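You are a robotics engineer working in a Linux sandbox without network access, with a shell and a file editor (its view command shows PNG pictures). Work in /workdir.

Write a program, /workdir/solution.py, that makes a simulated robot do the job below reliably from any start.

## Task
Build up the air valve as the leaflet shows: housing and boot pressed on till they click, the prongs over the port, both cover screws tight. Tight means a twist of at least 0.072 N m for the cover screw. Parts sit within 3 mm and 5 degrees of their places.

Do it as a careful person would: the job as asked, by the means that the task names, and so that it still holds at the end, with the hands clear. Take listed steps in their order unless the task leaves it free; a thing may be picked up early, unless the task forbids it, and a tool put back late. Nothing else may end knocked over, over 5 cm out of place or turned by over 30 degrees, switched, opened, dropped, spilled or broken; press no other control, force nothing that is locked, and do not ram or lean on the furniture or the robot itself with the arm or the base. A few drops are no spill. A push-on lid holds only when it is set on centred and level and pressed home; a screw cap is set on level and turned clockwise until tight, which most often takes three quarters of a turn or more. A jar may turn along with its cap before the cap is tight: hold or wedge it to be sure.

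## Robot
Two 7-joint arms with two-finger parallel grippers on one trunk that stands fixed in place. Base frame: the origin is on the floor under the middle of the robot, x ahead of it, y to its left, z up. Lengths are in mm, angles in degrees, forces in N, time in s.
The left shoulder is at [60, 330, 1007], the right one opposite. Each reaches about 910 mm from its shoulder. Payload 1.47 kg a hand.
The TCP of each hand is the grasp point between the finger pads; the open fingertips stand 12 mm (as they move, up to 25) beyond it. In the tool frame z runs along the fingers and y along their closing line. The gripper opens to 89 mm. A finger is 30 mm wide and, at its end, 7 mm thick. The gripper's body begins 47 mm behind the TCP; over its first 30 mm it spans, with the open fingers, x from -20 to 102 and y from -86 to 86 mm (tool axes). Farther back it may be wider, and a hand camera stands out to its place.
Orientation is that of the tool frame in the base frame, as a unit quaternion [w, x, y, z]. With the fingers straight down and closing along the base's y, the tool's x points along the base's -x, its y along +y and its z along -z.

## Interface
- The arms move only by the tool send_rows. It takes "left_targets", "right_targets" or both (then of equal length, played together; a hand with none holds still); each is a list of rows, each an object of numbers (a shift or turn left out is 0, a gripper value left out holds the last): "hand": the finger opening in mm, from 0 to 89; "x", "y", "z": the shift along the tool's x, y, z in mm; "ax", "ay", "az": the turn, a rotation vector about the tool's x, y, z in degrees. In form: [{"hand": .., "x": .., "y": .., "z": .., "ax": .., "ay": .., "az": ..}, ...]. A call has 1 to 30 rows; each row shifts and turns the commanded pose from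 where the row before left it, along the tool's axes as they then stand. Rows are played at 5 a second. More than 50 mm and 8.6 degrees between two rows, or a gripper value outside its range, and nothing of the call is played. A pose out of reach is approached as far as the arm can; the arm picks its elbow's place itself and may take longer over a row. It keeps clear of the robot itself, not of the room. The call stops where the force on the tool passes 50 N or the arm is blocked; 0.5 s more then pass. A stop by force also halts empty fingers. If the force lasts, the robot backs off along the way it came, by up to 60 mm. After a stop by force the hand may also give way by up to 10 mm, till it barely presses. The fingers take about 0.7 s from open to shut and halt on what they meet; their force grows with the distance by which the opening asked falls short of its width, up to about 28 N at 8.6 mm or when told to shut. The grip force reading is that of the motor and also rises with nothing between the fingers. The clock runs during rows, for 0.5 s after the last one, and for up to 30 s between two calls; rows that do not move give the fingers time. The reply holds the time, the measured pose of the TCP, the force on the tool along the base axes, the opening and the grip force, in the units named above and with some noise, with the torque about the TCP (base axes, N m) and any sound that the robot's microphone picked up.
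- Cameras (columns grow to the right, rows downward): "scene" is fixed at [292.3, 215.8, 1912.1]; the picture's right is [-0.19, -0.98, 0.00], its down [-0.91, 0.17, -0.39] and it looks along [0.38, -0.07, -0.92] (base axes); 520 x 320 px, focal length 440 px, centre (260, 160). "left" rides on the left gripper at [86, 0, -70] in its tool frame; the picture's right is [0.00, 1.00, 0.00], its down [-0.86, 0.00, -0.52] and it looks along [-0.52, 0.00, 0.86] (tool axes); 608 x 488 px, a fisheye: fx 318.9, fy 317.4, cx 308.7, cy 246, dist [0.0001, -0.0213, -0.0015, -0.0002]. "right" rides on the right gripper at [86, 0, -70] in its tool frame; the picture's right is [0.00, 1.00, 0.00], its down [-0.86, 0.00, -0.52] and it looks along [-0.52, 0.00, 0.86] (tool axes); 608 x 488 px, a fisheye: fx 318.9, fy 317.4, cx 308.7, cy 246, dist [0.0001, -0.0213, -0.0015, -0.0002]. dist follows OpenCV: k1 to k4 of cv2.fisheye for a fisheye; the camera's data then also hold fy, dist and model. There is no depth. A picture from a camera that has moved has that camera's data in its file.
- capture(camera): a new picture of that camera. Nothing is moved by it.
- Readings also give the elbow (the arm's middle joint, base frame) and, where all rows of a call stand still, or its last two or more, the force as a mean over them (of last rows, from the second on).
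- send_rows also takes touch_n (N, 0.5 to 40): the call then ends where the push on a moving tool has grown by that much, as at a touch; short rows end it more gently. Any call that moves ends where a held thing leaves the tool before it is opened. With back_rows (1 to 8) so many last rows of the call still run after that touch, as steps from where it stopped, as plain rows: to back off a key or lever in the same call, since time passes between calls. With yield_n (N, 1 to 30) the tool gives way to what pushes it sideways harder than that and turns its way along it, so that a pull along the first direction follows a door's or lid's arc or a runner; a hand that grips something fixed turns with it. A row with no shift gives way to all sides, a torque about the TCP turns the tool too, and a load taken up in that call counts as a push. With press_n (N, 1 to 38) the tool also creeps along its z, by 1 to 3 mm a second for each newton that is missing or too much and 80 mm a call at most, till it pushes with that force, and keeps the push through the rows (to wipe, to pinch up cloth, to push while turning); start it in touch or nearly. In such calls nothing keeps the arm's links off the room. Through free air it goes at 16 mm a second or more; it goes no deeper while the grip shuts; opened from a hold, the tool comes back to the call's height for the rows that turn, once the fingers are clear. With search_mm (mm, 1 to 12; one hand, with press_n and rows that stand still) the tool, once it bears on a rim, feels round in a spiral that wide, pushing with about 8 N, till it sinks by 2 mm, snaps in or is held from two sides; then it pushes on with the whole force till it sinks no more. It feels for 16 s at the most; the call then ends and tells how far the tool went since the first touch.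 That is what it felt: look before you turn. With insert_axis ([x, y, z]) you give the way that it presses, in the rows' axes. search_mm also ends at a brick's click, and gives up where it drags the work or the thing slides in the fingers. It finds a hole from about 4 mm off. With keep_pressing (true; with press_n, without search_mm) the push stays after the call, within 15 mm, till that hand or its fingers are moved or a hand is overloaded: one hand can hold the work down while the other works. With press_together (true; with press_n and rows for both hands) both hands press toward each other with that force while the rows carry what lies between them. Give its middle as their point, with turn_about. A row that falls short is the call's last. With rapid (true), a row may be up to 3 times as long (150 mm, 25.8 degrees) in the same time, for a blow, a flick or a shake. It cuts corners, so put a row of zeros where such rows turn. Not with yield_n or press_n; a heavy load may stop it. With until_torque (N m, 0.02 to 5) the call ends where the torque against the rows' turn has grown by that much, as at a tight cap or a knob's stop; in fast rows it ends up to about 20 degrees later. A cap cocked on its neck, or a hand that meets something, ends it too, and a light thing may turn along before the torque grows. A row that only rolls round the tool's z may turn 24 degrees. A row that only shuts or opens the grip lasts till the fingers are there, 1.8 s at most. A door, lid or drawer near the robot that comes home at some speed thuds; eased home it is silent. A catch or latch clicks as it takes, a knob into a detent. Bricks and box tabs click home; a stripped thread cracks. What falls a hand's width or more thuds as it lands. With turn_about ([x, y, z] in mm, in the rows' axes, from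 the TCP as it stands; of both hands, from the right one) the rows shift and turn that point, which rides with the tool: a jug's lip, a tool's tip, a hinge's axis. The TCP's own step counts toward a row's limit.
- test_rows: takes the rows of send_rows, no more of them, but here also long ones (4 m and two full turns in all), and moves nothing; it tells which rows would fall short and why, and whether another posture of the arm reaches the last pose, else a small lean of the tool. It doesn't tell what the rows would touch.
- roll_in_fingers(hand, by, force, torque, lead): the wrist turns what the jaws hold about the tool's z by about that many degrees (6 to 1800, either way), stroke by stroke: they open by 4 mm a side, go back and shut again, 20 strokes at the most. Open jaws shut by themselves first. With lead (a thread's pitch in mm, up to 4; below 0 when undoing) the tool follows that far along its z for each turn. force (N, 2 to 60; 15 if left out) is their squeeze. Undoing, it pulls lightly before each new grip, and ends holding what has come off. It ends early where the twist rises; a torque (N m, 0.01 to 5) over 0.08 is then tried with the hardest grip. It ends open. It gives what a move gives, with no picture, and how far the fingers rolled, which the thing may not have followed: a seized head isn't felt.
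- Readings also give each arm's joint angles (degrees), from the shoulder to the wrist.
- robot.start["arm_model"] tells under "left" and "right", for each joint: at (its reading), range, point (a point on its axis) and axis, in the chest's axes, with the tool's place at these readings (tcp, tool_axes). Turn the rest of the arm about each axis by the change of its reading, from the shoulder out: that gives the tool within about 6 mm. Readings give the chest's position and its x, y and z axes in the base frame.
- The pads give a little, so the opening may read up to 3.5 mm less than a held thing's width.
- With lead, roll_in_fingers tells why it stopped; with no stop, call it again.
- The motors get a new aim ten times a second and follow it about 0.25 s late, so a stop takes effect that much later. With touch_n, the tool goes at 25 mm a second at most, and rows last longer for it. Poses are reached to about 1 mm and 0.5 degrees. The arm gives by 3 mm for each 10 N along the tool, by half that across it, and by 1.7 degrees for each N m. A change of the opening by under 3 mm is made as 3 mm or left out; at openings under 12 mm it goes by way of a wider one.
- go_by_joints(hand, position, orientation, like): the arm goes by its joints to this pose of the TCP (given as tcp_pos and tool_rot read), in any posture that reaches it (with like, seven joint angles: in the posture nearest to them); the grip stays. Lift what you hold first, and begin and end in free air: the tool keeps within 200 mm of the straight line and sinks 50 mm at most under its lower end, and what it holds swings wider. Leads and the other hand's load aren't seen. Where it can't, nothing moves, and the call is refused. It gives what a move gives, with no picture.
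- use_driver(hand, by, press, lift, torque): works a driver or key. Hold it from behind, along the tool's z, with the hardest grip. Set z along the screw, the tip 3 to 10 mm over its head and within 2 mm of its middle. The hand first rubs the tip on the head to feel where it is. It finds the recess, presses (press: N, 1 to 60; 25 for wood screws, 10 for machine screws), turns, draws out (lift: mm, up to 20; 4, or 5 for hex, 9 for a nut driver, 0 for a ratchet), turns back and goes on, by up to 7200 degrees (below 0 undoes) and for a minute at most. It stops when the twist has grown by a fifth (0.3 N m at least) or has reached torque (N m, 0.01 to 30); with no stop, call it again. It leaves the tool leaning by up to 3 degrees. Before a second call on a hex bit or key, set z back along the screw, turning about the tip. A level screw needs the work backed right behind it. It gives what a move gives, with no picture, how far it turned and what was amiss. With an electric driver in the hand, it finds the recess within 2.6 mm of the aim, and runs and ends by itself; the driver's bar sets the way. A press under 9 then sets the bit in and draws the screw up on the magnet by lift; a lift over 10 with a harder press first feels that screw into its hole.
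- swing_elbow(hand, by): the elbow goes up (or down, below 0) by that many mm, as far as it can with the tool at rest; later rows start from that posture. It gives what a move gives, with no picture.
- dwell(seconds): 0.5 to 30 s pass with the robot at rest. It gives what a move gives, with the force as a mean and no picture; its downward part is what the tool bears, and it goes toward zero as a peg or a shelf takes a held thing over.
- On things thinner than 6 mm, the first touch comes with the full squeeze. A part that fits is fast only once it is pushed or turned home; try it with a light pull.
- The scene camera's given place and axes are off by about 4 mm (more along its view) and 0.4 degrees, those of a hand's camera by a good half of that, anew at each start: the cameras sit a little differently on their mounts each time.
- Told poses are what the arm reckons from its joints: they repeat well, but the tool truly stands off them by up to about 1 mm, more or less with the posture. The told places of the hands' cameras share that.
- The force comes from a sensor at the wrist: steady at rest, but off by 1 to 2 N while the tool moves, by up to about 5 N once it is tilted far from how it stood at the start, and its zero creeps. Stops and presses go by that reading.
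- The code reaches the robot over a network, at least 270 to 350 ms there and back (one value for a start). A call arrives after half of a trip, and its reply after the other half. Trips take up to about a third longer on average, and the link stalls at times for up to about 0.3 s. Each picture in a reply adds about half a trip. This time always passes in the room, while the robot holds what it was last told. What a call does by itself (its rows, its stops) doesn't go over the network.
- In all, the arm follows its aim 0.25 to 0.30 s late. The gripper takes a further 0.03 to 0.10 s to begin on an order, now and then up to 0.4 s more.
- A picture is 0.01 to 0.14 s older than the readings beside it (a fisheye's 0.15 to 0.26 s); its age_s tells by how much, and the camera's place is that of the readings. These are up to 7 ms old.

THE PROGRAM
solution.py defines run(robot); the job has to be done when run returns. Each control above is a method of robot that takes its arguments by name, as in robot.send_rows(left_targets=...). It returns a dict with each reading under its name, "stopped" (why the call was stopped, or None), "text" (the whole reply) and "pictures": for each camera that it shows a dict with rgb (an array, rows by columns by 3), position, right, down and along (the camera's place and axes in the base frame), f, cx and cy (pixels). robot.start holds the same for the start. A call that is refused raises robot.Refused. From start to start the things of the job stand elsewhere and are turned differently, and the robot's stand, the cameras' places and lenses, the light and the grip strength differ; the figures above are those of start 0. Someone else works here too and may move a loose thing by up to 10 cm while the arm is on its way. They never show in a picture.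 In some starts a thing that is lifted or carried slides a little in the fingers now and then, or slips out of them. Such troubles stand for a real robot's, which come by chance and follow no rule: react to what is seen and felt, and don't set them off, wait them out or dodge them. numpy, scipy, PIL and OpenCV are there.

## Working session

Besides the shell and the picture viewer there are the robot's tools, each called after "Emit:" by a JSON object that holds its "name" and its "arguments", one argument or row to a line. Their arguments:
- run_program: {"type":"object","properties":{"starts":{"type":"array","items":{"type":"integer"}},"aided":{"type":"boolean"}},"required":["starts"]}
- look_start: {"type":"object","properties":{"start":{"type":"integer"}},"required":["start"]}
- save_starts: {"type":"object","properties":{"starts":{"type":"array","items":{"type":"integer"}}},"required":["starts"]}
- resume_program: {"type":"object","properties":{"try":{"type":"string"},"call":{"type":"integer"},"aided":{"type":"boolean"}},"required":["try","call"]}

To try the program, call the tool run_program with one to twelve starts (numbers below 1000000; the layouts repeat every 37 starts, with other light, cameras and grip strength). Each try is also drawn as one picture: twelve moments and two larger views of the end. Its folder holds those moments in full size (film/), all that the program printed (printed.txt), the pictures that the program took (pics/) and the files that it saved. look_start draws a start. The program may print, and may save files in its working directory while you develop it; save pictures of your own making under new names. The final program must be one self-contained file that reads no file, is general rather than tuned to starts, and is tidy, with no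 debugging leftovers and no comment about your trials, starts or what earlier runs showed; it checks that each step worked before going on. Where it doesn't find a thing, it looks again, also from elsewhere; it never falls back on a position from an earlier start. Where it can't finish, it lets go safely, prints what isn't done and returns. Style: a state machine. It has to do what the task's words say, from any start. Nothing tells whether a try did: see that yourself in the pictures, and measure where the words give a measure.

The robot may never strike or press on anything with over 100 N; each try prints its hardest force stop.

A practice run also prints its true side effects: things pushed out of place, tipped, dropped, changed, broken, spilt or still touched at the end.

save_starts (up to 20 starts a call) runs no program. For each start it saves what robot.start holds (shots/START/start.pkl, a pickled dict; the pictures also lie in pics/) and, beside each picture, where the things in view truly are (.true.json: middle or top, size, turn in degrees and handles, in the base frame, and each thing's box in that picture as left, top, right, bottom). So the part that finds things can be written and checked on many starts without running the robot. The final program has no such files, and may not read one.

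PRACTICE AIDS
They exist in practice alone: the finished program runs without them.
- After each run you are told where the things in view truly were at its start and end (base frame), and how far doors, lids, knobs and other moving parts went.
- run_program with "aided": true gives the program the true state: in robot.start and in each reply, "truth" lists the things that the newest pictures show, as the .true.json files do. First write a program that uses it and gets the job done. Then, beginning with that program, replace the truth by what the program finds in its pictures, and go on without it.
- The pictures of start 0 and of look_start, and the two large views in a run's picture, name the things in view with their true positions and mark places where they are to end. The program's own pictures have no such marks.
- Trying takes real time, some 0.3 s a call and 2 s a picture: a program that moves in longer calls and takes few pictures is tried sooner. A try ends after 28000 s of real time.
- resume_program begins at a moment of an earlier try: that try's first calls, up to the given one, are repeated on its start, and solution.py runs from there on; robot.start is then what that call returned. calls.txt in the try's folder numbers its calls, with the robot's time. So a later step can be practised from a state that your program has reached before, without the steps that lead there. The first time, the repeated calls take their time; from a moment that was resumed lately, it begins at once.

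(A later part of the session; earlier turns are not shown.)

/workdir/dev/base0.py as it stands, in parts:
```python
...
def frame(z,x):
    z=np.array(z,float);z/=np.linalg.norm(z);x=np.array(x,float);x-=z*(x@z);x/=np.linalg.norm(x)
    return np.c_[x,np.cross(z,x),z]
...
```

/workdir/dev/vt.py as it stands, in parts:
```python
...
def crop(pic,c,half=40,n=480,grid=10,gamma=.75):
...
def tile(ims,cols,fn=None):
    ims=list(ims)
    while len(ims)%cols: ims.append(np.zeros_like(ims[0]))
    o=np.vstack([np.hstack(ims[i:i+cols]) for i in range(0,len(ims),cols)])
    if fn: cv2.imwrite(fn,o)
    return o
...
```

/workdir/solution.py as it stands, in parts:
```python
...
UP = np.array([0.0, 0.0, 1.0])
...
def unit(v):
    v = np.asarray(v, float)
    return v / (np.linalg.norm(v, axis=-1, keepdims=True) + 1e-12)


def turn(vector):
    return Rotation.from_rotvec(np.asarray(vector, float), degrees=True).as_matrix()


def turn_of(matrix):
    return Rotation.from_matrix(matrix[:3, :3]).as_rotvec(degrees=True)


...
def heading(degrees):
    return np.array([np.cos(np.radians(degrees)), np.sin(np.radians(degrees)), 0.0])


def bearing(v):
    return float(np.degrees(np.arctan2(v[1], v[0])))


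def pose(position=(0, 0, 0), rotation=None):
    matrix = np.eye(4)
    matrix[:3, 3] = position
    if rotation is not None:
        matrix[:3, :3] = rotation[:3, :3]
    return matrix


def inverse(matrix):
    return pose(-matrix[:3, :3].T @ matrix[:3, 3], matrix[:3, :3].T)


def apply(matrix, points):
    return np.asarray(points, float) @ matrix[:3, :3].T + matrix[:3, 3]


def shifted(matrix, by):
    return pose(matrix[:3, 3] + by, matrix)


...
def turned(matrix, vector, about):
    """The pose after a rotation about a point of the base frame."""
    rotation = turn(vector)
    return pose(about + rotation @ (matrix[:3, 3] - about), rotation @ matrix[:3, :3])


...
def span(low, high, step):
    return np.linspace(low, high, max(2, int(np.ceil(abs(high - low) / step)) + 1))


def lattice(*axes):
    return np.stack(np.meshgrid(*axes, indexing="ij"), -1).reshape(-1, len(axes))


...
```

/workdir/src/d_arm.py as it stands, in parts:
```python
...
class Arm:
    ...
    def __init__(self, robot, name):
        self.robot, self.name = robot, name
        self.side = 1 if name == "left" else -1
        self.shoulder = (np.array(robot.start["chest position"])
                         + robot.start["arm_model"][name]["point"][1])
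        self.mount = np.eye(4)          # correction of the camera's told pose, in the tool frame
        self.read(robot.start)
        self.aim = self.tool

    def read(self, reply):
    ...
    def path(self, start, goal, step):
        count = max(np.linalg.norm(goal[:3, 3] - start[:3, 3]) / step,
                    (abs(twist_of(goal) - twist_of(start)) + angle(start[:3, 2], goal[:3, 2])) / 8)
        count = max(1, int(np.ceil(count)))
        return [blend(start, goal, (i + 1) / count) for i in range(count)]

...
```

View /workdir/v/a.png

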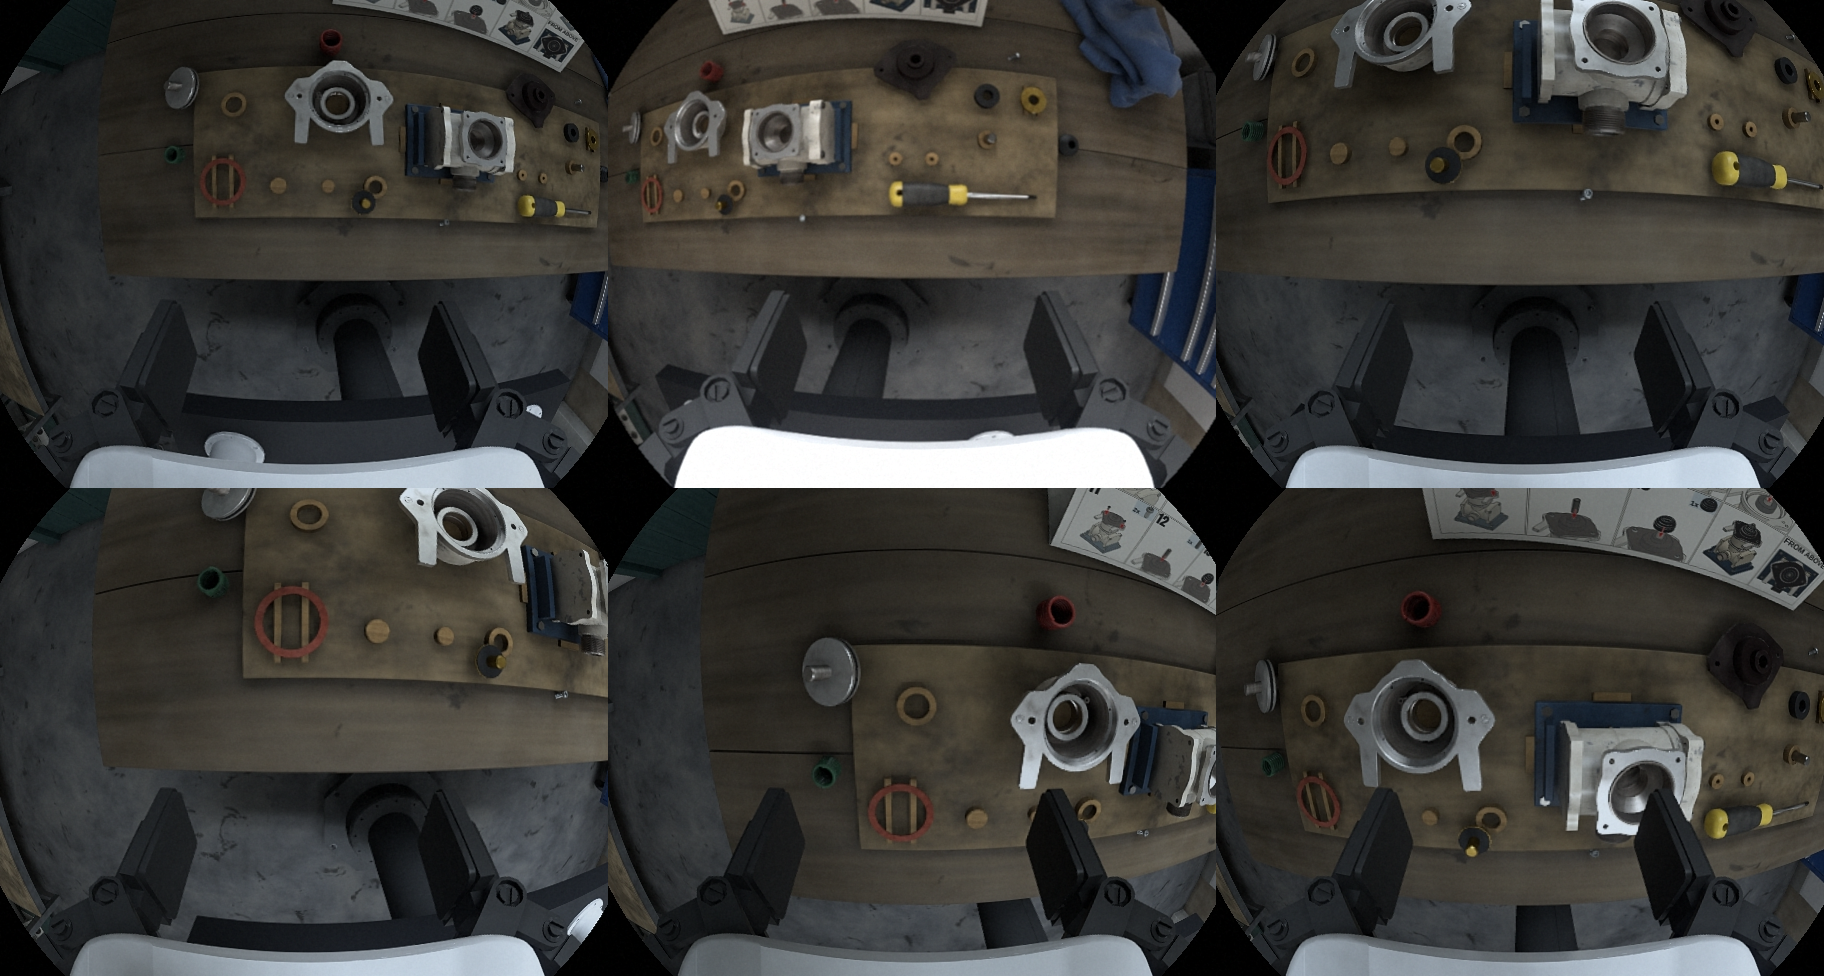

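View /workdir/v/b.png

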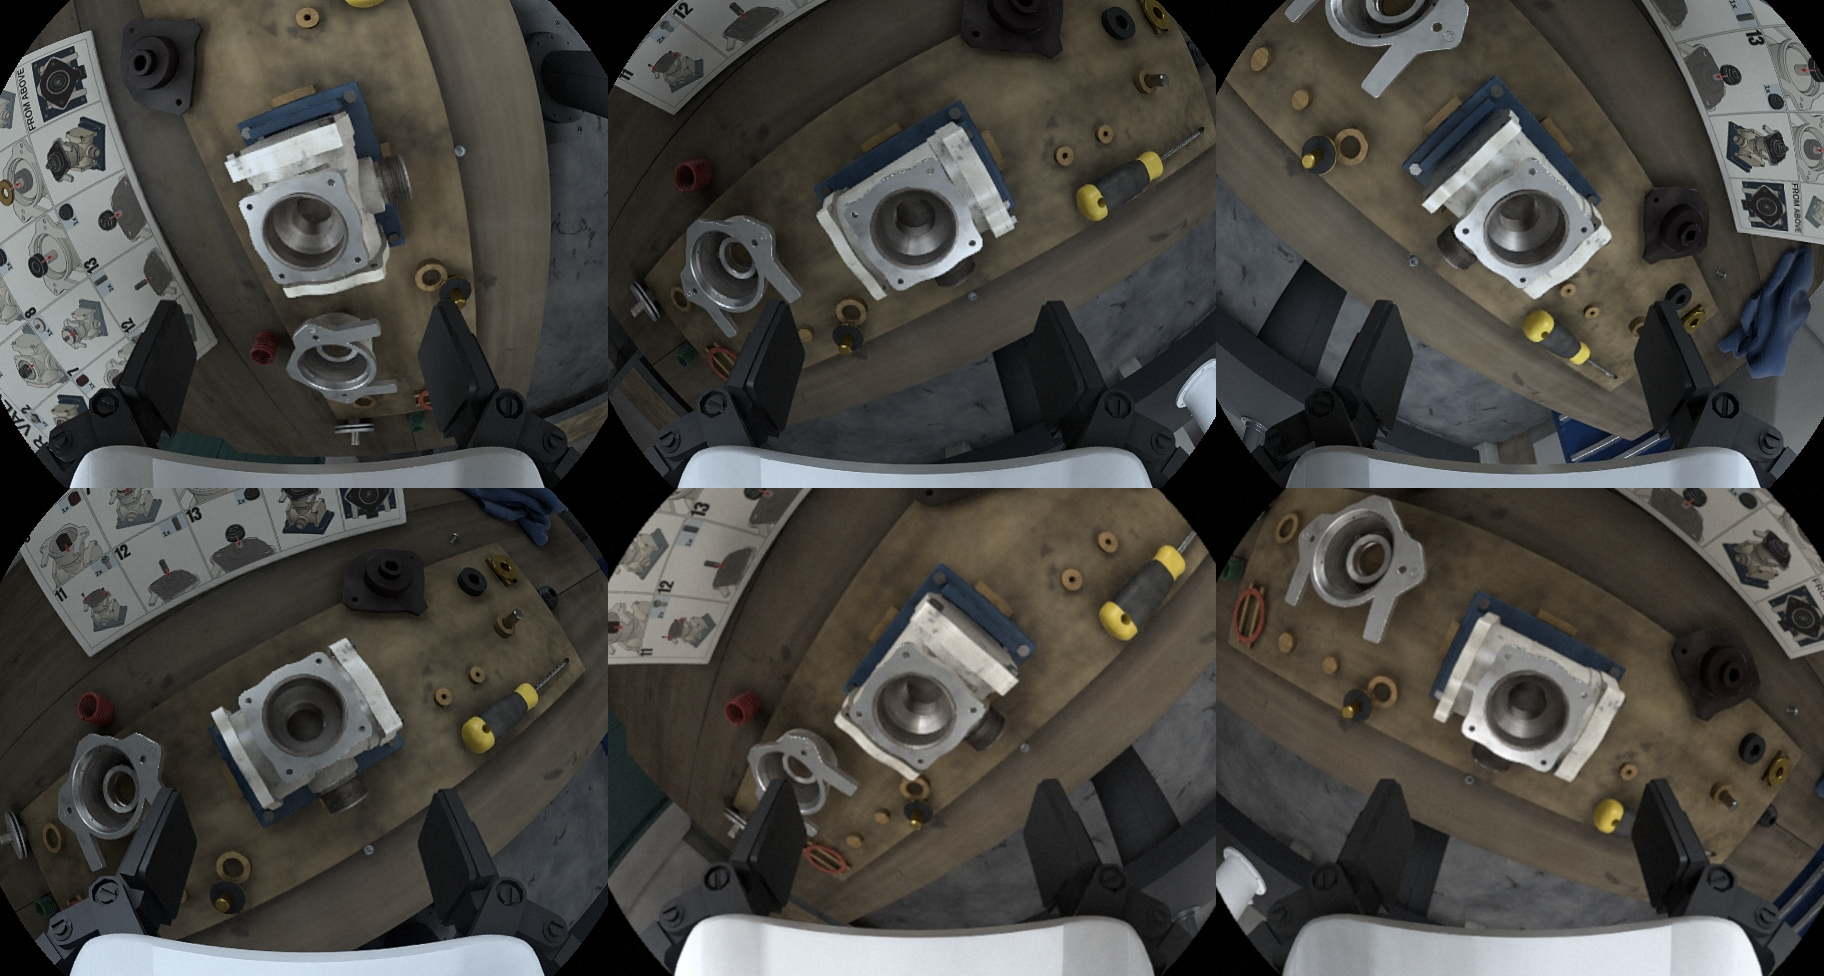

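```bash
cd /workdir && cat > /tmp/a.py <<'E'
import pickle,sys,cv2,numpy as np
sys.path.insert(0,'dev')
from vt import *
D={k:pickle.load(open(f'runs/011_start{k}/data.pkl','rb')) for k in (1,4,5,16,20,32)}
def sheet(names,half,fn,n=230):
    ims=[]
    for nm in names:
        L=[]
        for k in D:
            for s in D[k]['shots']:
                if s['name']==nm: L.append(crop(s['pic'],s['truth']['centre'],half[nm] if isinstance(half,dict) else half,n,0,.65))
        L=L[::2][:8] if len(L)>12 else (L[::2]+L[1::2])[:8]
        while len(L)<8: L.append(np.zeros_like(L[0]))
        ims+=L
    tile(ims,8,fn)
sheet(['inlet spring','piston spring','inlet poppet','dust boot','cover screw'],{'inlet spring':28,'piston spring':30,'inlet poppet':28,'dust boot':26,'cover screw':15},'v/a.png')
E
python3 /tmp/a.py
```

```text
(no output)
```

View /workdir/v/a.png

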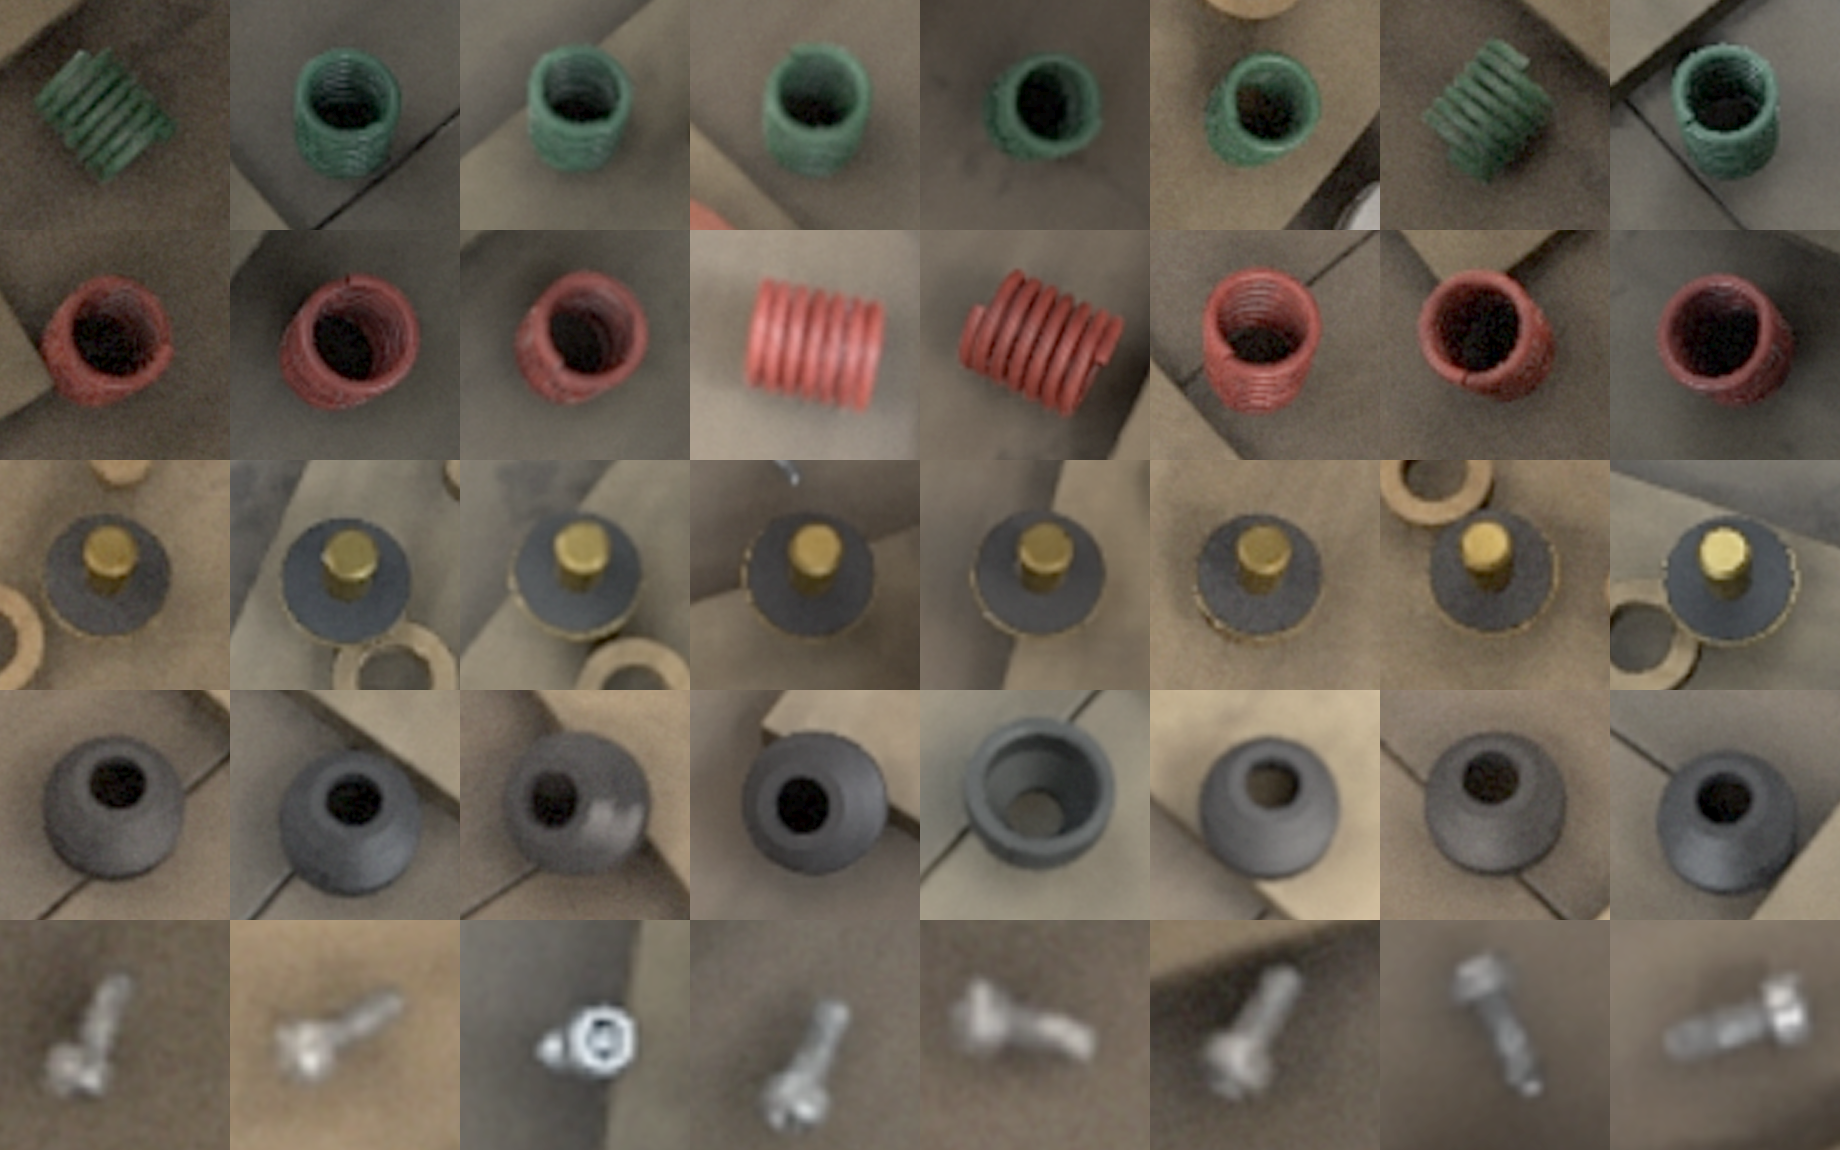

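```bash
cd /workdir && cat >> /tmp/a.py <<'E'
sheet(['valve piston','rubber buffer','thrust ring','plunger'],{'valve piston':42,'rubber buffer':26,'thrust ring':28,'plunger':26},'v/a.png')
ims=[]
for nm in ['piston housing','top cover']:
    L=[crop(s['pic'],s['truth']['centre'],72,450,0,.6) for k in (1,5) for s in D[k]['shots'] if s['name']==nm]
    ims+=L
tile(ims,4,'v/b.png')
E
python3 /tmp/a.py
```

```text
(no output)
```

View /workdir/v/a.png

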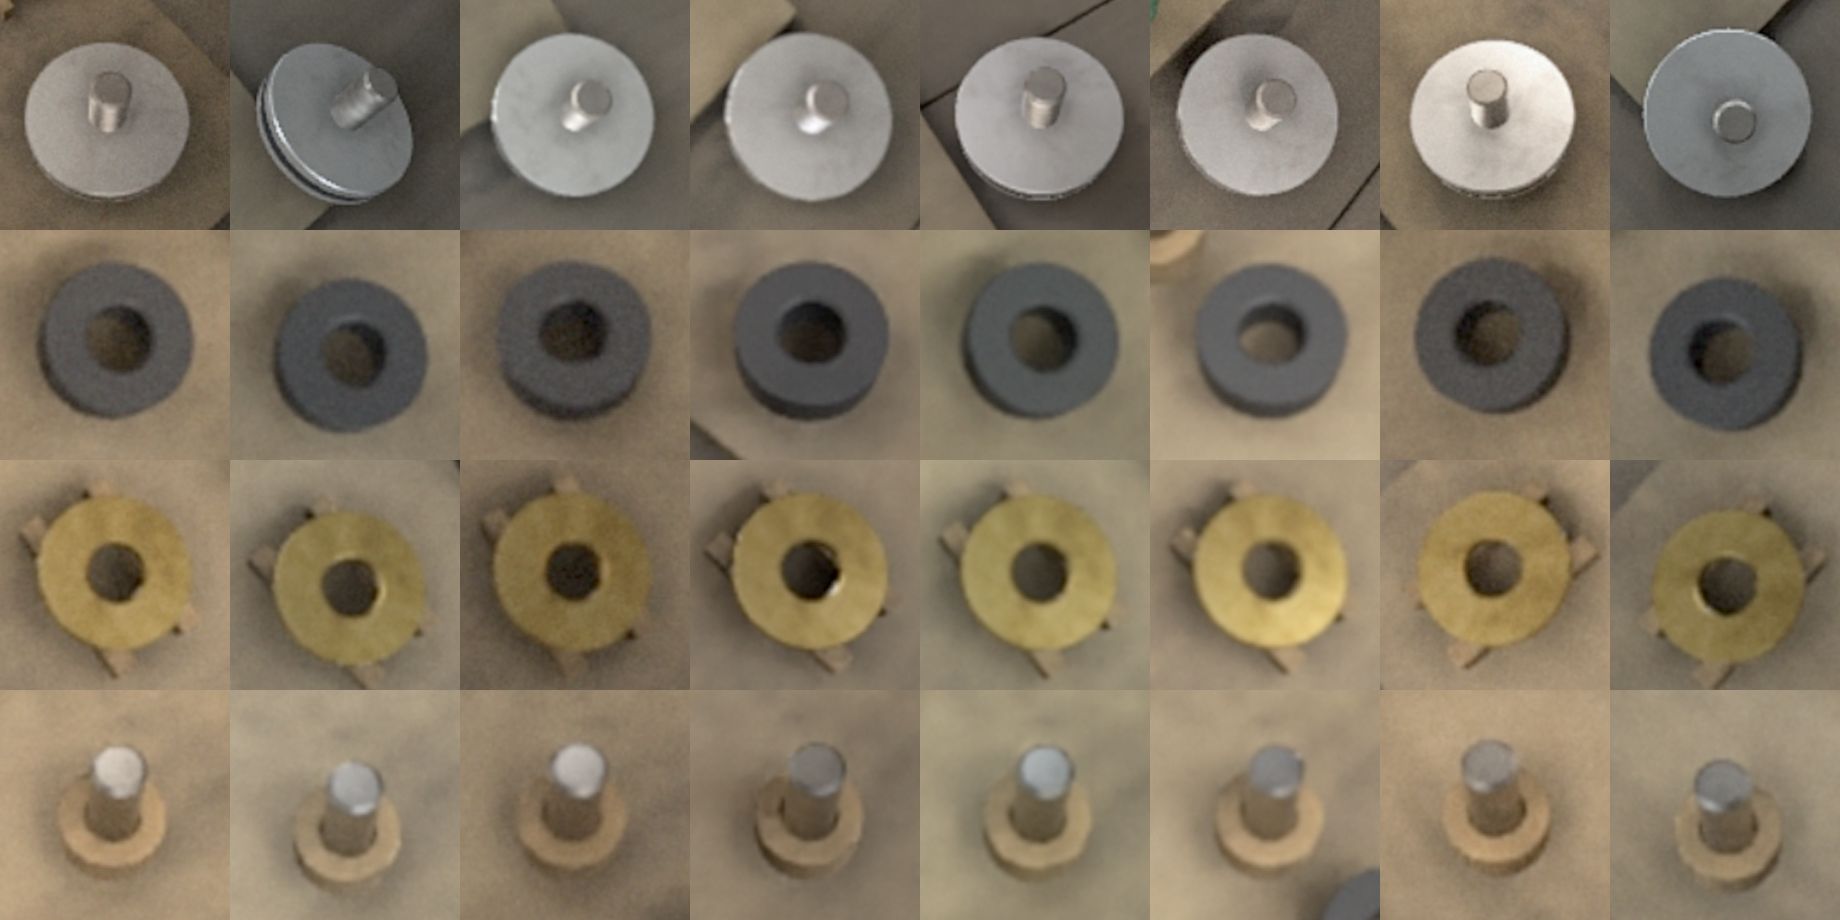

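View /workdir/v/b.png

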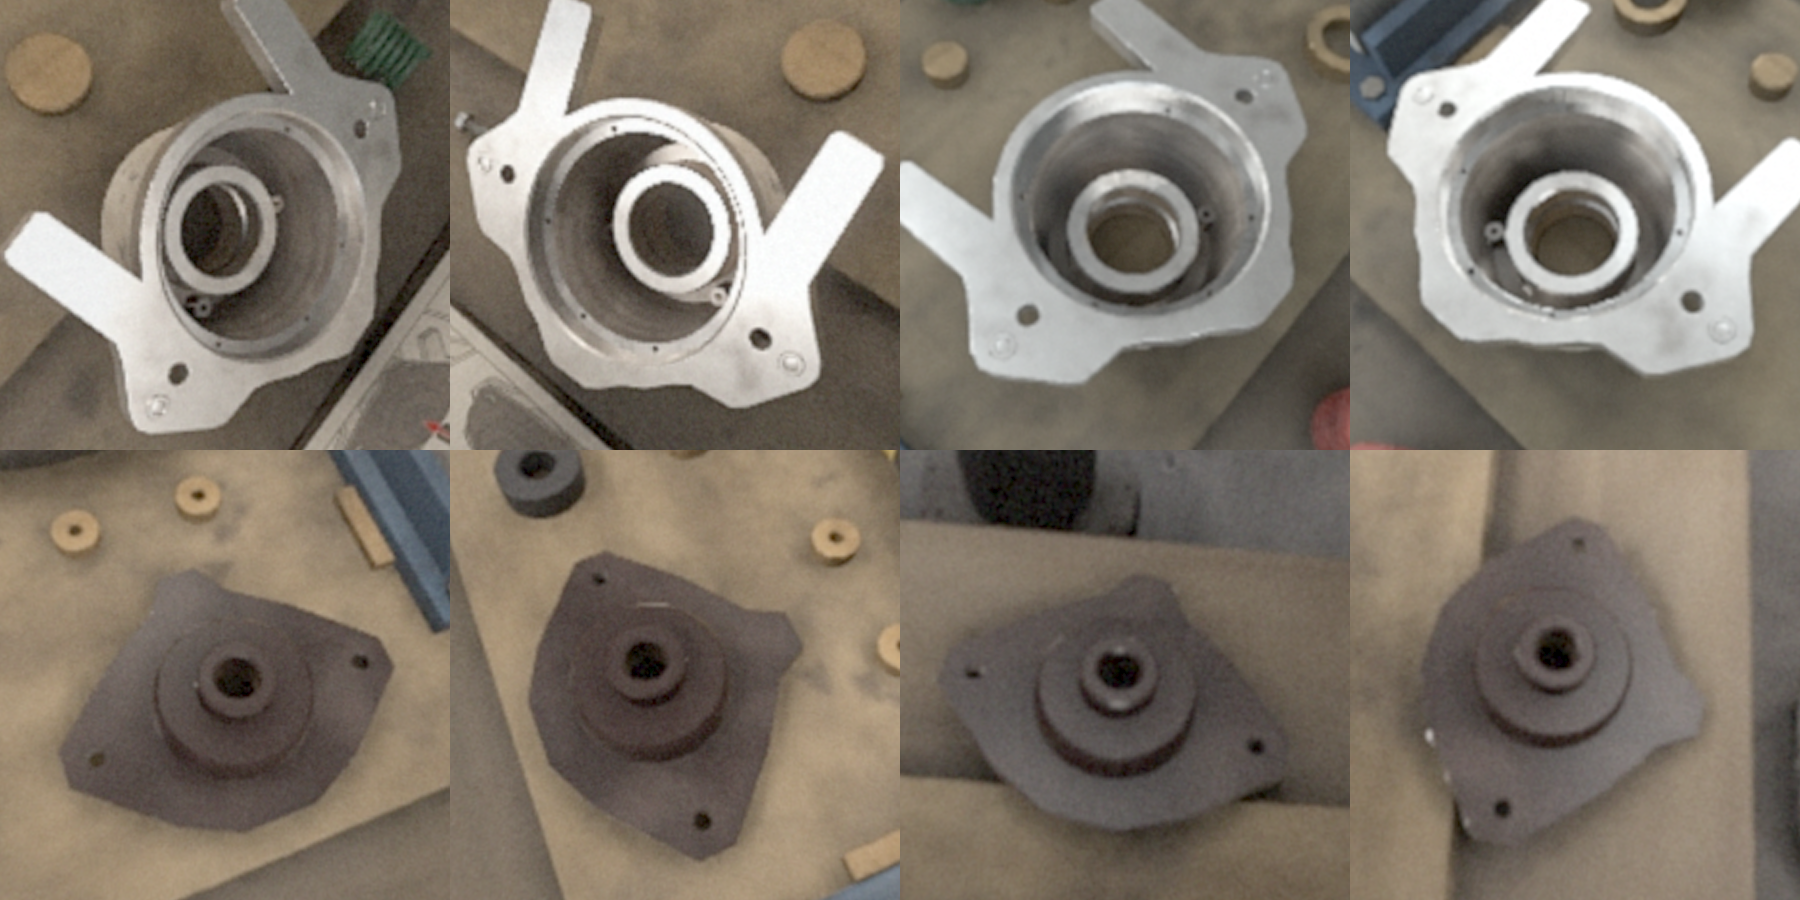

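```bash
cd /workdir && cat > src/b_shapes.py <<'E'

# -------------------------------------------------------------------------------------- shapes


def circle(radius, centre=(0, 0), step=2.5):
    t = np.linspace(0, 2 * np.pi, max(12, int(2 * np.pi * radius / step)), endpoint=False)
    return np.column_stack([np.cos(t), np.sin(t)]) * radius + centre


def mirrored(half):
    half = np.array(half, float)
    return np.vstack([half, half[::-1] * [1, -1]])


def rectangle(x0, x1, y0, y1):
    return np.array([(x0, y0), (x1, y0), (x1, y1), (x0, y1)], float)


def tube(outer, inner, height):
    return [(inner, 0), (outer, 0), (outer, height), (inner, height)]


def walk(outline, step):
    """Points along a closed outline, with the direction of the outline at each."""
    points, directions = [], []
    for a, b in zip(outline, np.roll(outline, -1, 0)):
        count = max(1, int(round(np.linalg.norm(b - a) / step)))
        points.append(a + (np.arange(count)[:, None] + 0.5) / count * (b - a))
        directions.append(np.tile(unit(b - a), (count, 1)))
    return np.vstack(points), np.vstack(directions)


def at_height(points, z):
    return np.column_stack([points, np.broadcast_to(z, len(points))])


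class Region:
    """The signed distance to a flat outline with holes."""

    def __init__(self, outline, holes=()):
        self.step = max(0.2, np.ptp(outline, axis=0).max() / 600)
        self.origin = outline.min(0) - 8
        size = ((np.ptp(outline, axis=0) + 16) / self.step).astype(int)
        mask = np.zeros(size, np.uint8)
        for loop, value in [(outline, 1)] + [(hole, 0) for hole in holes]:
            cells = np.round((loop - self.origin) / self.step * 16).astype(np.int32)
            cv2.fillPoly(mask, [cells[:, ::-1].copy()], value, shift=4)
        outside, inside = (ndimage.distance_transform_edt(m) for m in (1 - mask, mask))
        self.grid = np.where(mask, 1 - inside, outside).astype(np.float32) * self.step

    def __call__(self, a, b):
        i, j = (np.clip((v - origin) / self.step + 0.5, 0, size - 1).astype(int)
                for v, origin, size in zip((a, b), self.origin, self.grid.shape))
        return self.grid[i, j]


class Shape:
    """A solid made of a profile (radius, height) turned about z, and of flat plates.

    A plate is (outline, holes, bottom, top). The profile runs anticlockwise.
    """

    def __init__(self, profile=(), plates=(), step=2.0):
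        self.profile, self.step = np.array(profile, float).reshape(-1, 2), step
        self.round = not plates
        self.section = None
        self.plates = [(Region(outline, holes), low, high) for outline, holes, low, high in plates]
        edges, skin = [], []
        if len(profile):
            radii = np.where(self.profile[:, 0] > 0, self.profile[:, 0], -9)
            self.section = Region(np.column_stack([radii, self.profile[:, 1]]))
            sides = unit(np.roll(self.profile, -1, 0) - self.profile)
            self.normals = sides[:, ::-1] * [1, -1]
            for i, (radius, z) in enumerate(self.profile):
                if radius > 0:
                    out = unit(circle(radius, step=step))
                    faces = [at_height(out * n[0], n[1]) for n in self.normals[[i - 1, i]]]
                    edges.append([at_height(out * radius, z),
                                  at_height(out[:, ::-1] * [-1, 1], 0), *faces])
            skin += [at_height(circle(radius, step=step), z)
                     for radius, z in np.vstack([walk(self.profile, step)[0], self.profile])]
        for (outline, holes, low, high), (region, _, _) in zip(plates, self.plates):
            for loop in (outline, *holes):
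                points, along = walk(loop, step)
                across = at_height(along[:, ::-1] * [1, -1], 0)
                for z, face in ((low, -UP), (high, UP)):
                    edges.append([at_height(points, z), at_height(along, 0), across,
                                  np.tile(face, (len(points), 1))])
                skin += [at_height(points, z) for z in span(low, high, step)]
            inner = lattice(*(span(a, b, step) for a, b in zip(outline.min(0), outline.max(0))))
            skin += [at_height(inner[region(*inner.T) < 0], z) for z in (low, high)]
        skin = np.vstack(skin)
        self.skin = skin[self.distance(skin) > -0.6]
        self.centre = (self.skin.min(0) + self.skin.max(0)) / 2
        self.radius = np.linalg.norm(self.skin - self.centre, axis=1).max()
        self.height = self.skin[:, 2].max()
        edges = [np.vstack(column) for column in zip(*edges)]
        creased = np.sum(edges[2] * edges[3], 1) < 0.8
        real = self.stands_out(*edges[:3]) | ~creased
        self.edges, self.creased = [column[real] for column in edges], creased[real]

    def distance(self, points):
        x, y, z = np.moveaxis(points, -1, 0)
        distance = self.section(np.hypot(x, y), z) if self.section else np.inf
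        for region, low, high in self.plates:
            distance = np.minimum(distance,
                                  np.maximum(region(x, y), np.maximum(low - z, z - high)))
        return distance

    def stands_out(self, points, tangents, normals):
        """Which edges are not buried in the solid or flush with one of its faces."""
        a, b = 0.9 * unit(circle(4, step=0.6) + 0.01).T[:, :, None, None]
        around = points + a * normals + b * np.cross(tangents, normals)
        inside = (self.distance(around) <= 0.05).mean(0)
        return (abs(inside - 0.5) > 0.09) & (inside < 0.92)

    def outline(self, eye):
        """Points and directions of all lines that can show as edges from this place."""
        points, tangents, first, second = self.edges
        sight = eye - points
        shown = self.creased | (np.sum(first * sight, 1) * np.sum(second * sight, 1) < 0)
        points, tangents = [points[shown]], [tangents[shown]]
        for i, (a, b) in enumerate(zip(self.profile, np.roll(self.profile, -1, 0))):
            outward, upward = self.normals[i]
            if outward < 0.3 or np.linalg.norm(b - a) < 1.9:
                continue
            cosine = (a[0] - upward * (eye[2] - a[1]) / outward) / (np.hypot(*eye[:2]) + 1e-6)
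            if abs(cosine) < 1:
                line = walk(np.array([a, b]), 0.75 * self.step)[0]
                line = line[:len(line) // 2]
                for side in (1, -1):
                    out = heading(bearing(eye) + side * np.degrees(np.arccos(cosine)))
                    points.append(line[:, :1] * out + line[:, 1:] * UP)
                    tangents.append(np.tile(unit((b - a) @ [out, UP]), (len(line), 1)))
        return np.vstack(points), np.vstack(tangents)

    def hides(self, points, eye):
        """Which points lie behind the solid; both are given in the shape's frame."""
        sight = unit(eye - points)
        middle = np.sum((self.centre - points) * sight, 1)
        miss = np.sum((points + middle[:, None] * sight - self.centre) ** 2, 1)
        near = np.flatnonzero((miss < self.radius ** 2) & (middle > -self.radius))
        hidden = np.zeros(len(points), bool)
        travel = np.maximum(middle[near] - self.radius, 0.8)
        while len(near):
            distance = self.distance(points[near] + travel[:, None] * sight[near])
            hidden[near[distance < -0.25]] = True
            travel = travel + np.maximum(distance, 1.0)
            going = (distance >= -0.25) & (travel < middle[near] + self.radius)
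            near, travel = near[going], travel[going]
        return hidden

E
cat > src/b2_models.py <<'E'

def spring(radius, wire, height):
    inner, bevel = radius - wire, 0.3 * wire
    return Shape([(inner + bevel, 0.3), (radius - bevel, 0.3), (radius, wire),
                  (radius, height - wire), (radius - bevel, height - 0.3),
                  (inner + bevel, height - 0.3), (inner, height - wire), (inner, wire)])


BODY_TOP = 100
BODY = Shape(plates=[(mirrored([(31.5, 3), (29.5, 12), (29.5, 26), (26, 29.5), (12, 29.5), (3, 31.5), (-3, 31.5), (-12, 29.5), (-26, 29.5), (-29.5, 26), (-29.5, 12), (-31.5, 3)]),
                      [circle(23)] + [circle(1.8, 23.7 * c) for c in lattice([-1, 1], [-1, 1])], 94, 100)])
INLET_SPRING = spring(12.5, 3, 30)
PISTON_SPRING = spring(15, 3.5, 35)
POPPET = Shape([(0, 0), (8.75, 0), (8.75, 14), (16.25, 14), (16.25, 17), (6, 17), (6, 37), (0, 37)])
GASKET = Shape(tube(32, 25, 2))
PISTON = Shape([(0, 0), (11, 0), (11, 12), (30.5, 12), (30.5, 24), (7, 24), (7, 46), (0, 46)])
BUFFER = Shape(tube(17, 7.5, 14))
RING = Shape(tube(19, 7.5, 5))
PLUNGER = Shape(tube(6, 0, 38), step=1.5)
BOOT = Shape([(12.5, 0), (16.5, 0), (16.5, 10), (9, 21), (6, 21), (6, 18), (12.5, 9)])
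SCREW = Shape([(0, 0), (2, 0), (2, 14), (4.5, 14), (4.5, 18), (0, 18)], step=1.0)
HOUSING = Shape([(15.5, 0), (22, 0), (22, 7), (36, 7), (36, 50), (32, 52), (31, 51), (31, 12), (21, 12), (21, 28), (15.5, 28)],
                [(mirrored([(49, 8), (35, 25), (22, 43), (19, 56), (4, 64), (-14, 51), (-55, 51), (-55, 37), (-20, 35), (-30, 26.5), (-37, 15), (-40, 4)]),
                  [circle(35.5), circle(2.5, (2, 46.8)), circle(2.5, (2, -46.8))], 48, 56)], step=2.5)
COVER = Shape([(6.5, 0), (35, 0), (35, 3.5), (25, 4), (25, 22), (12, 22), (12, 31), (6.5, 31)],
              [(mirrored([(37.5, 11), (27, 30), (6, 57), (-6, 57), (-36, 13), (-47, 8), (-51, 1)]),
                [circle(6.5), circle(2.5, (0, 46.8)), circle(2.5, (0, -46.8))], 3.5, 8.5)], step=2.5)
E
cat > src/c_vision.py <<'E'

# -------------------------------------------------------------------------------------- vision

TIP_GAPS, TIP_LENGTHS = [0, 12, 30, 50, 70, 89], [25.1, 25.8, 25.6, 23.5, 19.5, 12.8]


def tip_length(gap):
    """How far the fingertips stand beyond the TCP."""
    return float(np.interp(gap, TIP_GAPS, TIP_LENGTHS))


def gripper_boxes(gap):
    """The gripper as boxes (x0, x1, y0, y1, z0, z1) of the tool frame."""
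    tip, y = tip_length(gap), gap / 2
    finger = [(-16, 16, y, y + 6.5, tip - 41, tip), (-9, 9, y, y + 12, tip - 41, tip - 9),
              (-17, 17, y - 2, y + 24, tip - 56, tip - 40), (-19, 19, 0, y + 42, -80, tip - 56)]
    other = [(x0, x1, -y1, -y0, z0, z1) for x0, x1, y0, y1, z0, z1 in finger]
    return np.array(finger + other + [(-38, 38, -48, 48, -200, -48)], float)


def box_points(box, step):
    points = lattice(*(span(low, high, step) for low, high in box.reshape(3, 2)))
    return points[((points == box[::2]) | (points == box[1::2])).any(1)]


class View:
    """A picture of a hand camera."""

    def __init__(self, picture, arm):
        self.arm, self.tool = arm, arm.tool
        axes = np.column_stack([picture[name] for name in ("right", "down", "along")])
        self.told = pose(picture["position"], Rotation.from_matrix(axes).as_matrix())
        self.focal = np.array([picture["f"], picture["fy"]])
        self.middle = np.array([picture["cx"], picture["cy"]])
        self.lens = [*picture["dist"][::-1], 1.0]
        self.rgb = picture["rgb"]
        self.image = cv2.GaussianBlur(picture["rgb"].astype(np.float32), (0, 0), 0.6)
        self.slopes = [cv2.Scharr(self.image, -1, dx, 1 - dx, scale=1 / 32) for dx in (1, 0)]
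        self.open = np.zeros(self.image.shape[:2], np.uint8)
        cv2.circle(self.open, np.round(self.middle).astype(int).tolist(), 300, 1, -1)
        self.open[:3] = self.open[-3:] = 0
        for box in gripper_boxes(arm.gap):
            points = box_points(box + [-1, 1, -1, 1, 0, 1], 12)
            hull = cv2.convexHull(self.project(apply(self.tool, points[points[:, 2] > -90])))
            cv2.fillConvexPoly(self.open, np.round(hull).astype(np.int32), 0)

    @property
    def camera(self):
        return self.told @ self.arm.mount

    def project(self, points):
        camera = self.camera
        local = (points - camera[:3, 3]) @ camera[:3, :3]
        off_axis = np.hypot(local[..., 0], local[..., 1]) + 1e-9
        theta = np.arctan2(off_axis, local[..., 2])
        scale = self.arm.zoom * theta * np.polyval(self.lens, theta ** 2) / off_axis
        return (self.middle + self.focal * local[..., :2] * scale[..., None]).astype(np.float32)

    def sample(self, image, pixels, method=cv2.INTER_LINEAR):
        return cv2.remap(image, pixels.astype(np.float32), None, method)

    def shows(self, pixels):
        column, row = np.moveaxis(np.round(pixels).astype(int), -1, 0)
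        rows, columns = self.open.shape
        return self.open[np.clip(row, 0, rows - 1), np.clip(column, 0, columns - 1)] > 0

    def unhidden(self, points, things):
        """Which points can be seen past the gripper and the things, given as (shape, pose)."""
        seen = self.shows(self.project(points))
        for shape, place in things:
            back = inverse(place)
            seen[seen] = ~shape.hides(apply(back, points[seen]), apply(back, self.camera[:3, 3]))
        return seen


class Edges:
    """The visible edges of a shape in a view, each with the image edges found across it."""

    def __init__(self, view, shape, place, others, reach):
        self.view = view
        eye = view.camera[:3, 3]
        points, tangents = shape.outline(apply(inverse(place), eye))
        tangents = tangents @ place[:3, :3].T
        world = apply(place, points)
        seen = (view.unhidden(world, [(shape, place), *others])
                & (abs(np.sum(unit(world - eye) * tangents, 1)) < 0.95))
        self.points, world = points[seen], world[seen]
        self.pixels = view.project(world)
        along = unit(view.project(world + 0.3 * tangents[seen]) - self.pixels)
        self.across = along[:, ::-1] * [1, -1]
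        self.gain = np.column_stack([self.offset(world + step) for step in np.eye(3)])
        self.found = self.strength = np.zeros((0, 1))
        if not seen.any():
            return
        steps = np.arange(-reach - 0.5, reach + 0.6, 0.5)
        strip = self.pixels[:, None] + steps[:, None] * self.across[:, None]
        dx, dy = (sum(view.sample(slope, strip + side * along[:, None], cv2.INTER_CUBIC)
                      for side in (-0.8, 0.8)) for slope in view.slopes)
        slope, skew = (np.linalg.norm(dx * d[:, None, :1] + dy * d[:, None, 1:], axis=2)
                       for d in (self.across, along))
        before, peak, after = slope[:, :-2], slope[:, 1:-1], slope[:, 2:]
        is_peak = (peak >= before) & (peak > after) & view.shows(strip[:, 1:-1])
        bend = np.maximum(2 * peak - before - after, 1e-6)
        self.found = steps[1:-1] + 0.25 * (after - before) / bend * is_peak
        light = view.sample(view.image, strip).mean(2)[:, 1:-1] + 20
        contrast = np.maximum(peak - 1.5 * skew[:, 1:-1], 0) / light
        self.strength = is_peak * contrast ** 2 / (contrast ** 2 + 0.12 ** 2)

    def offset(self, world):
        return np.sum((self.view.project(world) - self.pixels) * self.across, 1)

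    def match(self, place, blur):
        """How far each edge is from its match in the image, in pixels, and how sure that is."""
        miss = self.found - self.offset(apply(place, self.points))[:, None]
        weight = self.strength * np.exp(-0.5 * (miss / blur) ** 2)
        total = weight.sum(1)
        return (weight * miss).sum(1) / (total + 1e-9), total / (total + 0.15), weight.max(1)

    def jacobian(self, place, about):
        arms = apply(place, self.points) - about
        return np.hstack([self.gain, np.radians(np.cross(arms, self.gain))])


def moved(place, step, about):
    return shifted(turned(place, step[3:], about), step[:3])


BLURS = (6.0, 4.0, 2.6, 1.7, 1.1, 0.8)
EDGE_NOISE = 2.0        # pixels; generous, since the errors of neighbouring points go together


def fit(shape, guess, views, doubt=(8, 8, 8, 15, 15, 15), others=(), blurs=BLURS[1:]):
    """Moves the guess till its edges match; `doubt` is how far off it may be in each freedom.

    Returns the pose and, for every visible edge point, how well it is borne out (0 to 1).
    """
    place, total, stiffness = guess, np.zeros(6), 1 / np.square(doubt)
    for blur in blurs:
        edges = [Edges(view, shape, place, others, np.ceil(2.2 * blur)) for view in views]
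        for _ in range(4):
            about = apply(place, shape.centre)
            miss, weight, _ = map(np.concatenate, zip(*(e.match(place, blur) for e in edges)))
            rows = np.vstack([e.jacobian(place, about) for e in edges])
            weighted = rows.T * weight / max(EDGE_NOISE, 1.5 * blur) ** 2
            step = np.linalg.solve(weighted @ rows + np.diag(stiffness),
                                   weighted @ miss - stiffness * total)
            place, total = moved(place, step, about), total + step
    return place, np.concatenate([e.match(place, 1.0)[2] for e in edges])


def calibrate(shape, place, views):
    """Finds the thing's pose and the true mounts of the cameras together."""
    arms = list({view.arm: None for view in views})
    doubt = np.array([5, 5, 2, 0.3, 0.3, 5] + [2, 2, 2, 0.3, 0.3, 0.3, 0.005] * len(arms))
    total = np.zeros(len(doubt))
    for blur in BLURS + BLURS[-1:]:
        edges = [Edges(view, shape, place, (), np.ceil(2.2 * blur)) for view in views]
        for _ in range(4):
            about = apply(place, shape.centre)
            normal, pull = np.diag(doubt ** -2.0), -total / doubt ** 2
            for e in edges:
                camera, first = e.view.camera, 6 + 7 * arms.index(e.view.arm)
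                rows = np.zeros((len(e.points), len(doubt)))
                rows[:, :6] = e.jacobian(place, about)
                rows[:, first:first + 6] = -(e.jacobian(place, camera[:3, 3])
                                             @ np.kron(np.eye(2), camera[:3, :3]))
                rows[:, first + 6] = np.sum((e.pixels - e.view.middle) * e.across, 1)
                miss, weight, _ = e.match(place, blur)
                weighted = rows.T * weight / max(EDGE_NOISE, 1.5 * blur) ** 2
                normal, pull = normal + weighted @ rows, pull + weighted @ miss
            step = np.linalg.solve(normal, pull)
            place, total = moved(place, step[:6], about), total + step
            for arm, change in zip(arms, step[6:].reshape(-1, 7)):
                arm.mount = arm.mount @ pose(change[:3], turn(change[3:6]))
                arm.zoom *= 1 + change[6]
    return place, np.concatenate([e.match(place, 1.0)[2] for e in edges])

E
cat > dev/build.py <<'E'
import sys,glob,os
os.chdir('/workdir')
def source(extra=(),upto=None):
    files=[f for f in sorted(glob.glob('src/*.py')) if upto is None or os.path.basename(f)<upto]
    return '\n'.join(open(f).read().strip('\n')+'\n\n' for f in files+list(extra)).rstrip('\n')+'\n'
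if __name__=='__main__':
    open('solution.py','w').write(source(sys.argv[1:]))
    import py_compile; py_compile.compile('solution.py',cfile='/tmp/x.pyc',doraise=True)
E
cat > dev/lib.py <<'E'
import sys,pickle,time,glob,os
sys.path.insert(0,'/workdir/dev')
os.chdir('/workdir')
for _f in sorted(glob.glob('src/*.py')): exec(compile(open(_f).read(),_f,'exec'))
import vt
from vt import tile
np.set_printoptions(precision=2,suppress=True,linewidth=170)
class FakeArm:
    def __init__(s,name): s.name=name;s.mount=np.eye(4);s.zoom=1.0
def mkview(s,arms):
    a=arms[s['hand']];a.tool=s['tool'];a.gap=s['gap'];v=View(s['pic'],a);v.name=s.get('name');v.truth=s.get('truth');return v
def load(k,run='011'):
    d=pickle.load(open(f'runs/{run}_start{k}/data.pkl','rb'))
    arms={n:FakeArm(n) for n in('left','right')}
    return [mkview(s,arms) for s in d['shots']],d['truth'],arms
def vcrop(v,c,half,n=300,gamma=.65,draw=(),others=()):
    cam=v.camera;c=np.array(c,float);a=unit(c-cam[:3,3]);r=unit(cam[:3,0]-a*(a@cam[:3,0]));d=np.cross(a,r)
    g=(np.arange(n)-n/2+.5)*2*half/n
    uv=v.project(c+g[None,:,None]*r+g[:,None,None]*d)
    im=cv2.remap(v.rgb,uv,None,cv2.INTER_CUBIC)[...,::-1];im=(255*(im/255.)**gamma).astype(np.uint8).copy()
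    for sh,pl in draw:
        e=Edges(v,sh,pl,[o for o in list(others)+list(draw) if o[0] is not sh or o[1] is not pl],3);W=apply(pl,e.points)-cam[:3,3]
        if not len(W): continue
        q=e.match(pl,1.0)[2]
        W=W*(np.linalg.norm(c-cam[:3,3])/(W@a))[:,None]
        for w,s in zip(W,q):
            cv2.circle(im,(int((w@r/half/2*n+n/2-.5)*8),int((w@d/half/2*n+n/2-.5)*8)),7,(0,255,0) if s>.4 else (0,0,255),-1,cv2.LINE_AA,3)
    return im
def ortho(v,place,z,half,n,c=(0,0)):
    g=(np.arange(n)-n/2+.5)*2*half/n
    P=np.stack([c[0]-g[:,None]+0*g[None],c[1]-g[None]+0*g[:,None],z+0*g[None]*g[:,None]],-1)
    uv=v.project(apply(place,P));return cv2.remap(v.rgb,uv,None,cv2.INTER_CUBIC)[...,::-1].astype(np.float32),v.shows(uv)
def gridded(im,half,step=10,gamma=.65,c=(0,0)):
    im=(255*(np.clip(im,0,255)/255.)**gamma).astype(np.uint8).copy();n=len(im)
    G=np.arange(-(half//step)*step,half+1,step)
    for a in G:
        for b in G: cv2.circle(im,(int((n/2-.5-b*n/2/half)*8),int((n/2-.5-a*n/2/half)*8)),8+8*int(a==0 or b==0),(0,255,0),-1,cv2.LINE_AA,3)
    return im
NAMES={'inlet spring':'INLET_SPRING','piston spring':'PISTON_SPRING','inlet poppet':'POPPET','fibre gasket':'GASKET','valve piston':'PISTON','rubber buffer':'BUFFER','thrust ring':'RING','plunger':'PLUNGER','dust boot':'BOOT','cover screw':'SCREW','piston housing':'HOUSING','top cover':'COVER'}
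STARTS=(1,4,5,16,20,32)
E
sed -i 's/^        self.mount = np.eye(4) .*/        self.mount, self.zoom = np.eye(4), 1.0      # corrections of the camera'"'"'s told data/' src/d_arm.py
cat > /tmp/a.py <<'E'
exec(open('/workdir/dev/lib.py').read())
ims=[];O=[]
for k in STARTS:
    V,T,arms=load(k)
    B=np.array([t for t in T if t['name']=='valve board'][0]['centre'])
    bv=[v for v in V if v.name=='body']
    t0=time.time()
    pl,q=calibrate(BODY,pose(B),bv)
    print(k,pl[:3,3]-B,turn_of(pl),q.mean().round(2),round(time.time()-t0,2))
    for a in arms.values(): print('    ',a.mount[:3,3],turn_of(a.mount),round(a.zoom,4))
    if k in(1,4): ims+=[vcrop(v,apply(pl,[0,0,100]),45,400,draw=[(BODY,pl)]) for v in bv[:4]]
    O+=[ortho(v,pl,100,60,900)[0] for v in bv]
tile(ims,4,'v/a.png')
cv2.imwrite('v/b.png',gridded(np.mean(O,0),60,gamma=.9))
E
python3 /tmp/a.py
```

```text
Traceback (most recent call last):
  File "/tmp/a.py", line 1, in <module>
    exec(open('/workdir/dev/lib.py').read())
    ~~~~^^^^^^^^^^^^^^^^^^^^^^^^^^^^^^^^^^^^
  File "<string>", line 4, in <module>
  File "src/b2_models.py", line 10, in <module>
    BODY = Shape(plates=[(mirrored([(31.5, 3), (29.5, 12), (29.5, 26), (26, 29.5), (12, 29.5), (3, 31.5), (-3, 31.5), (-12, 29.5), (-26, 29.5), (-29.5, 26), (-29.5, 12), (-31.5, 3)]),
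           ^^^^^
NameError: name 'Shape' is not defined
```

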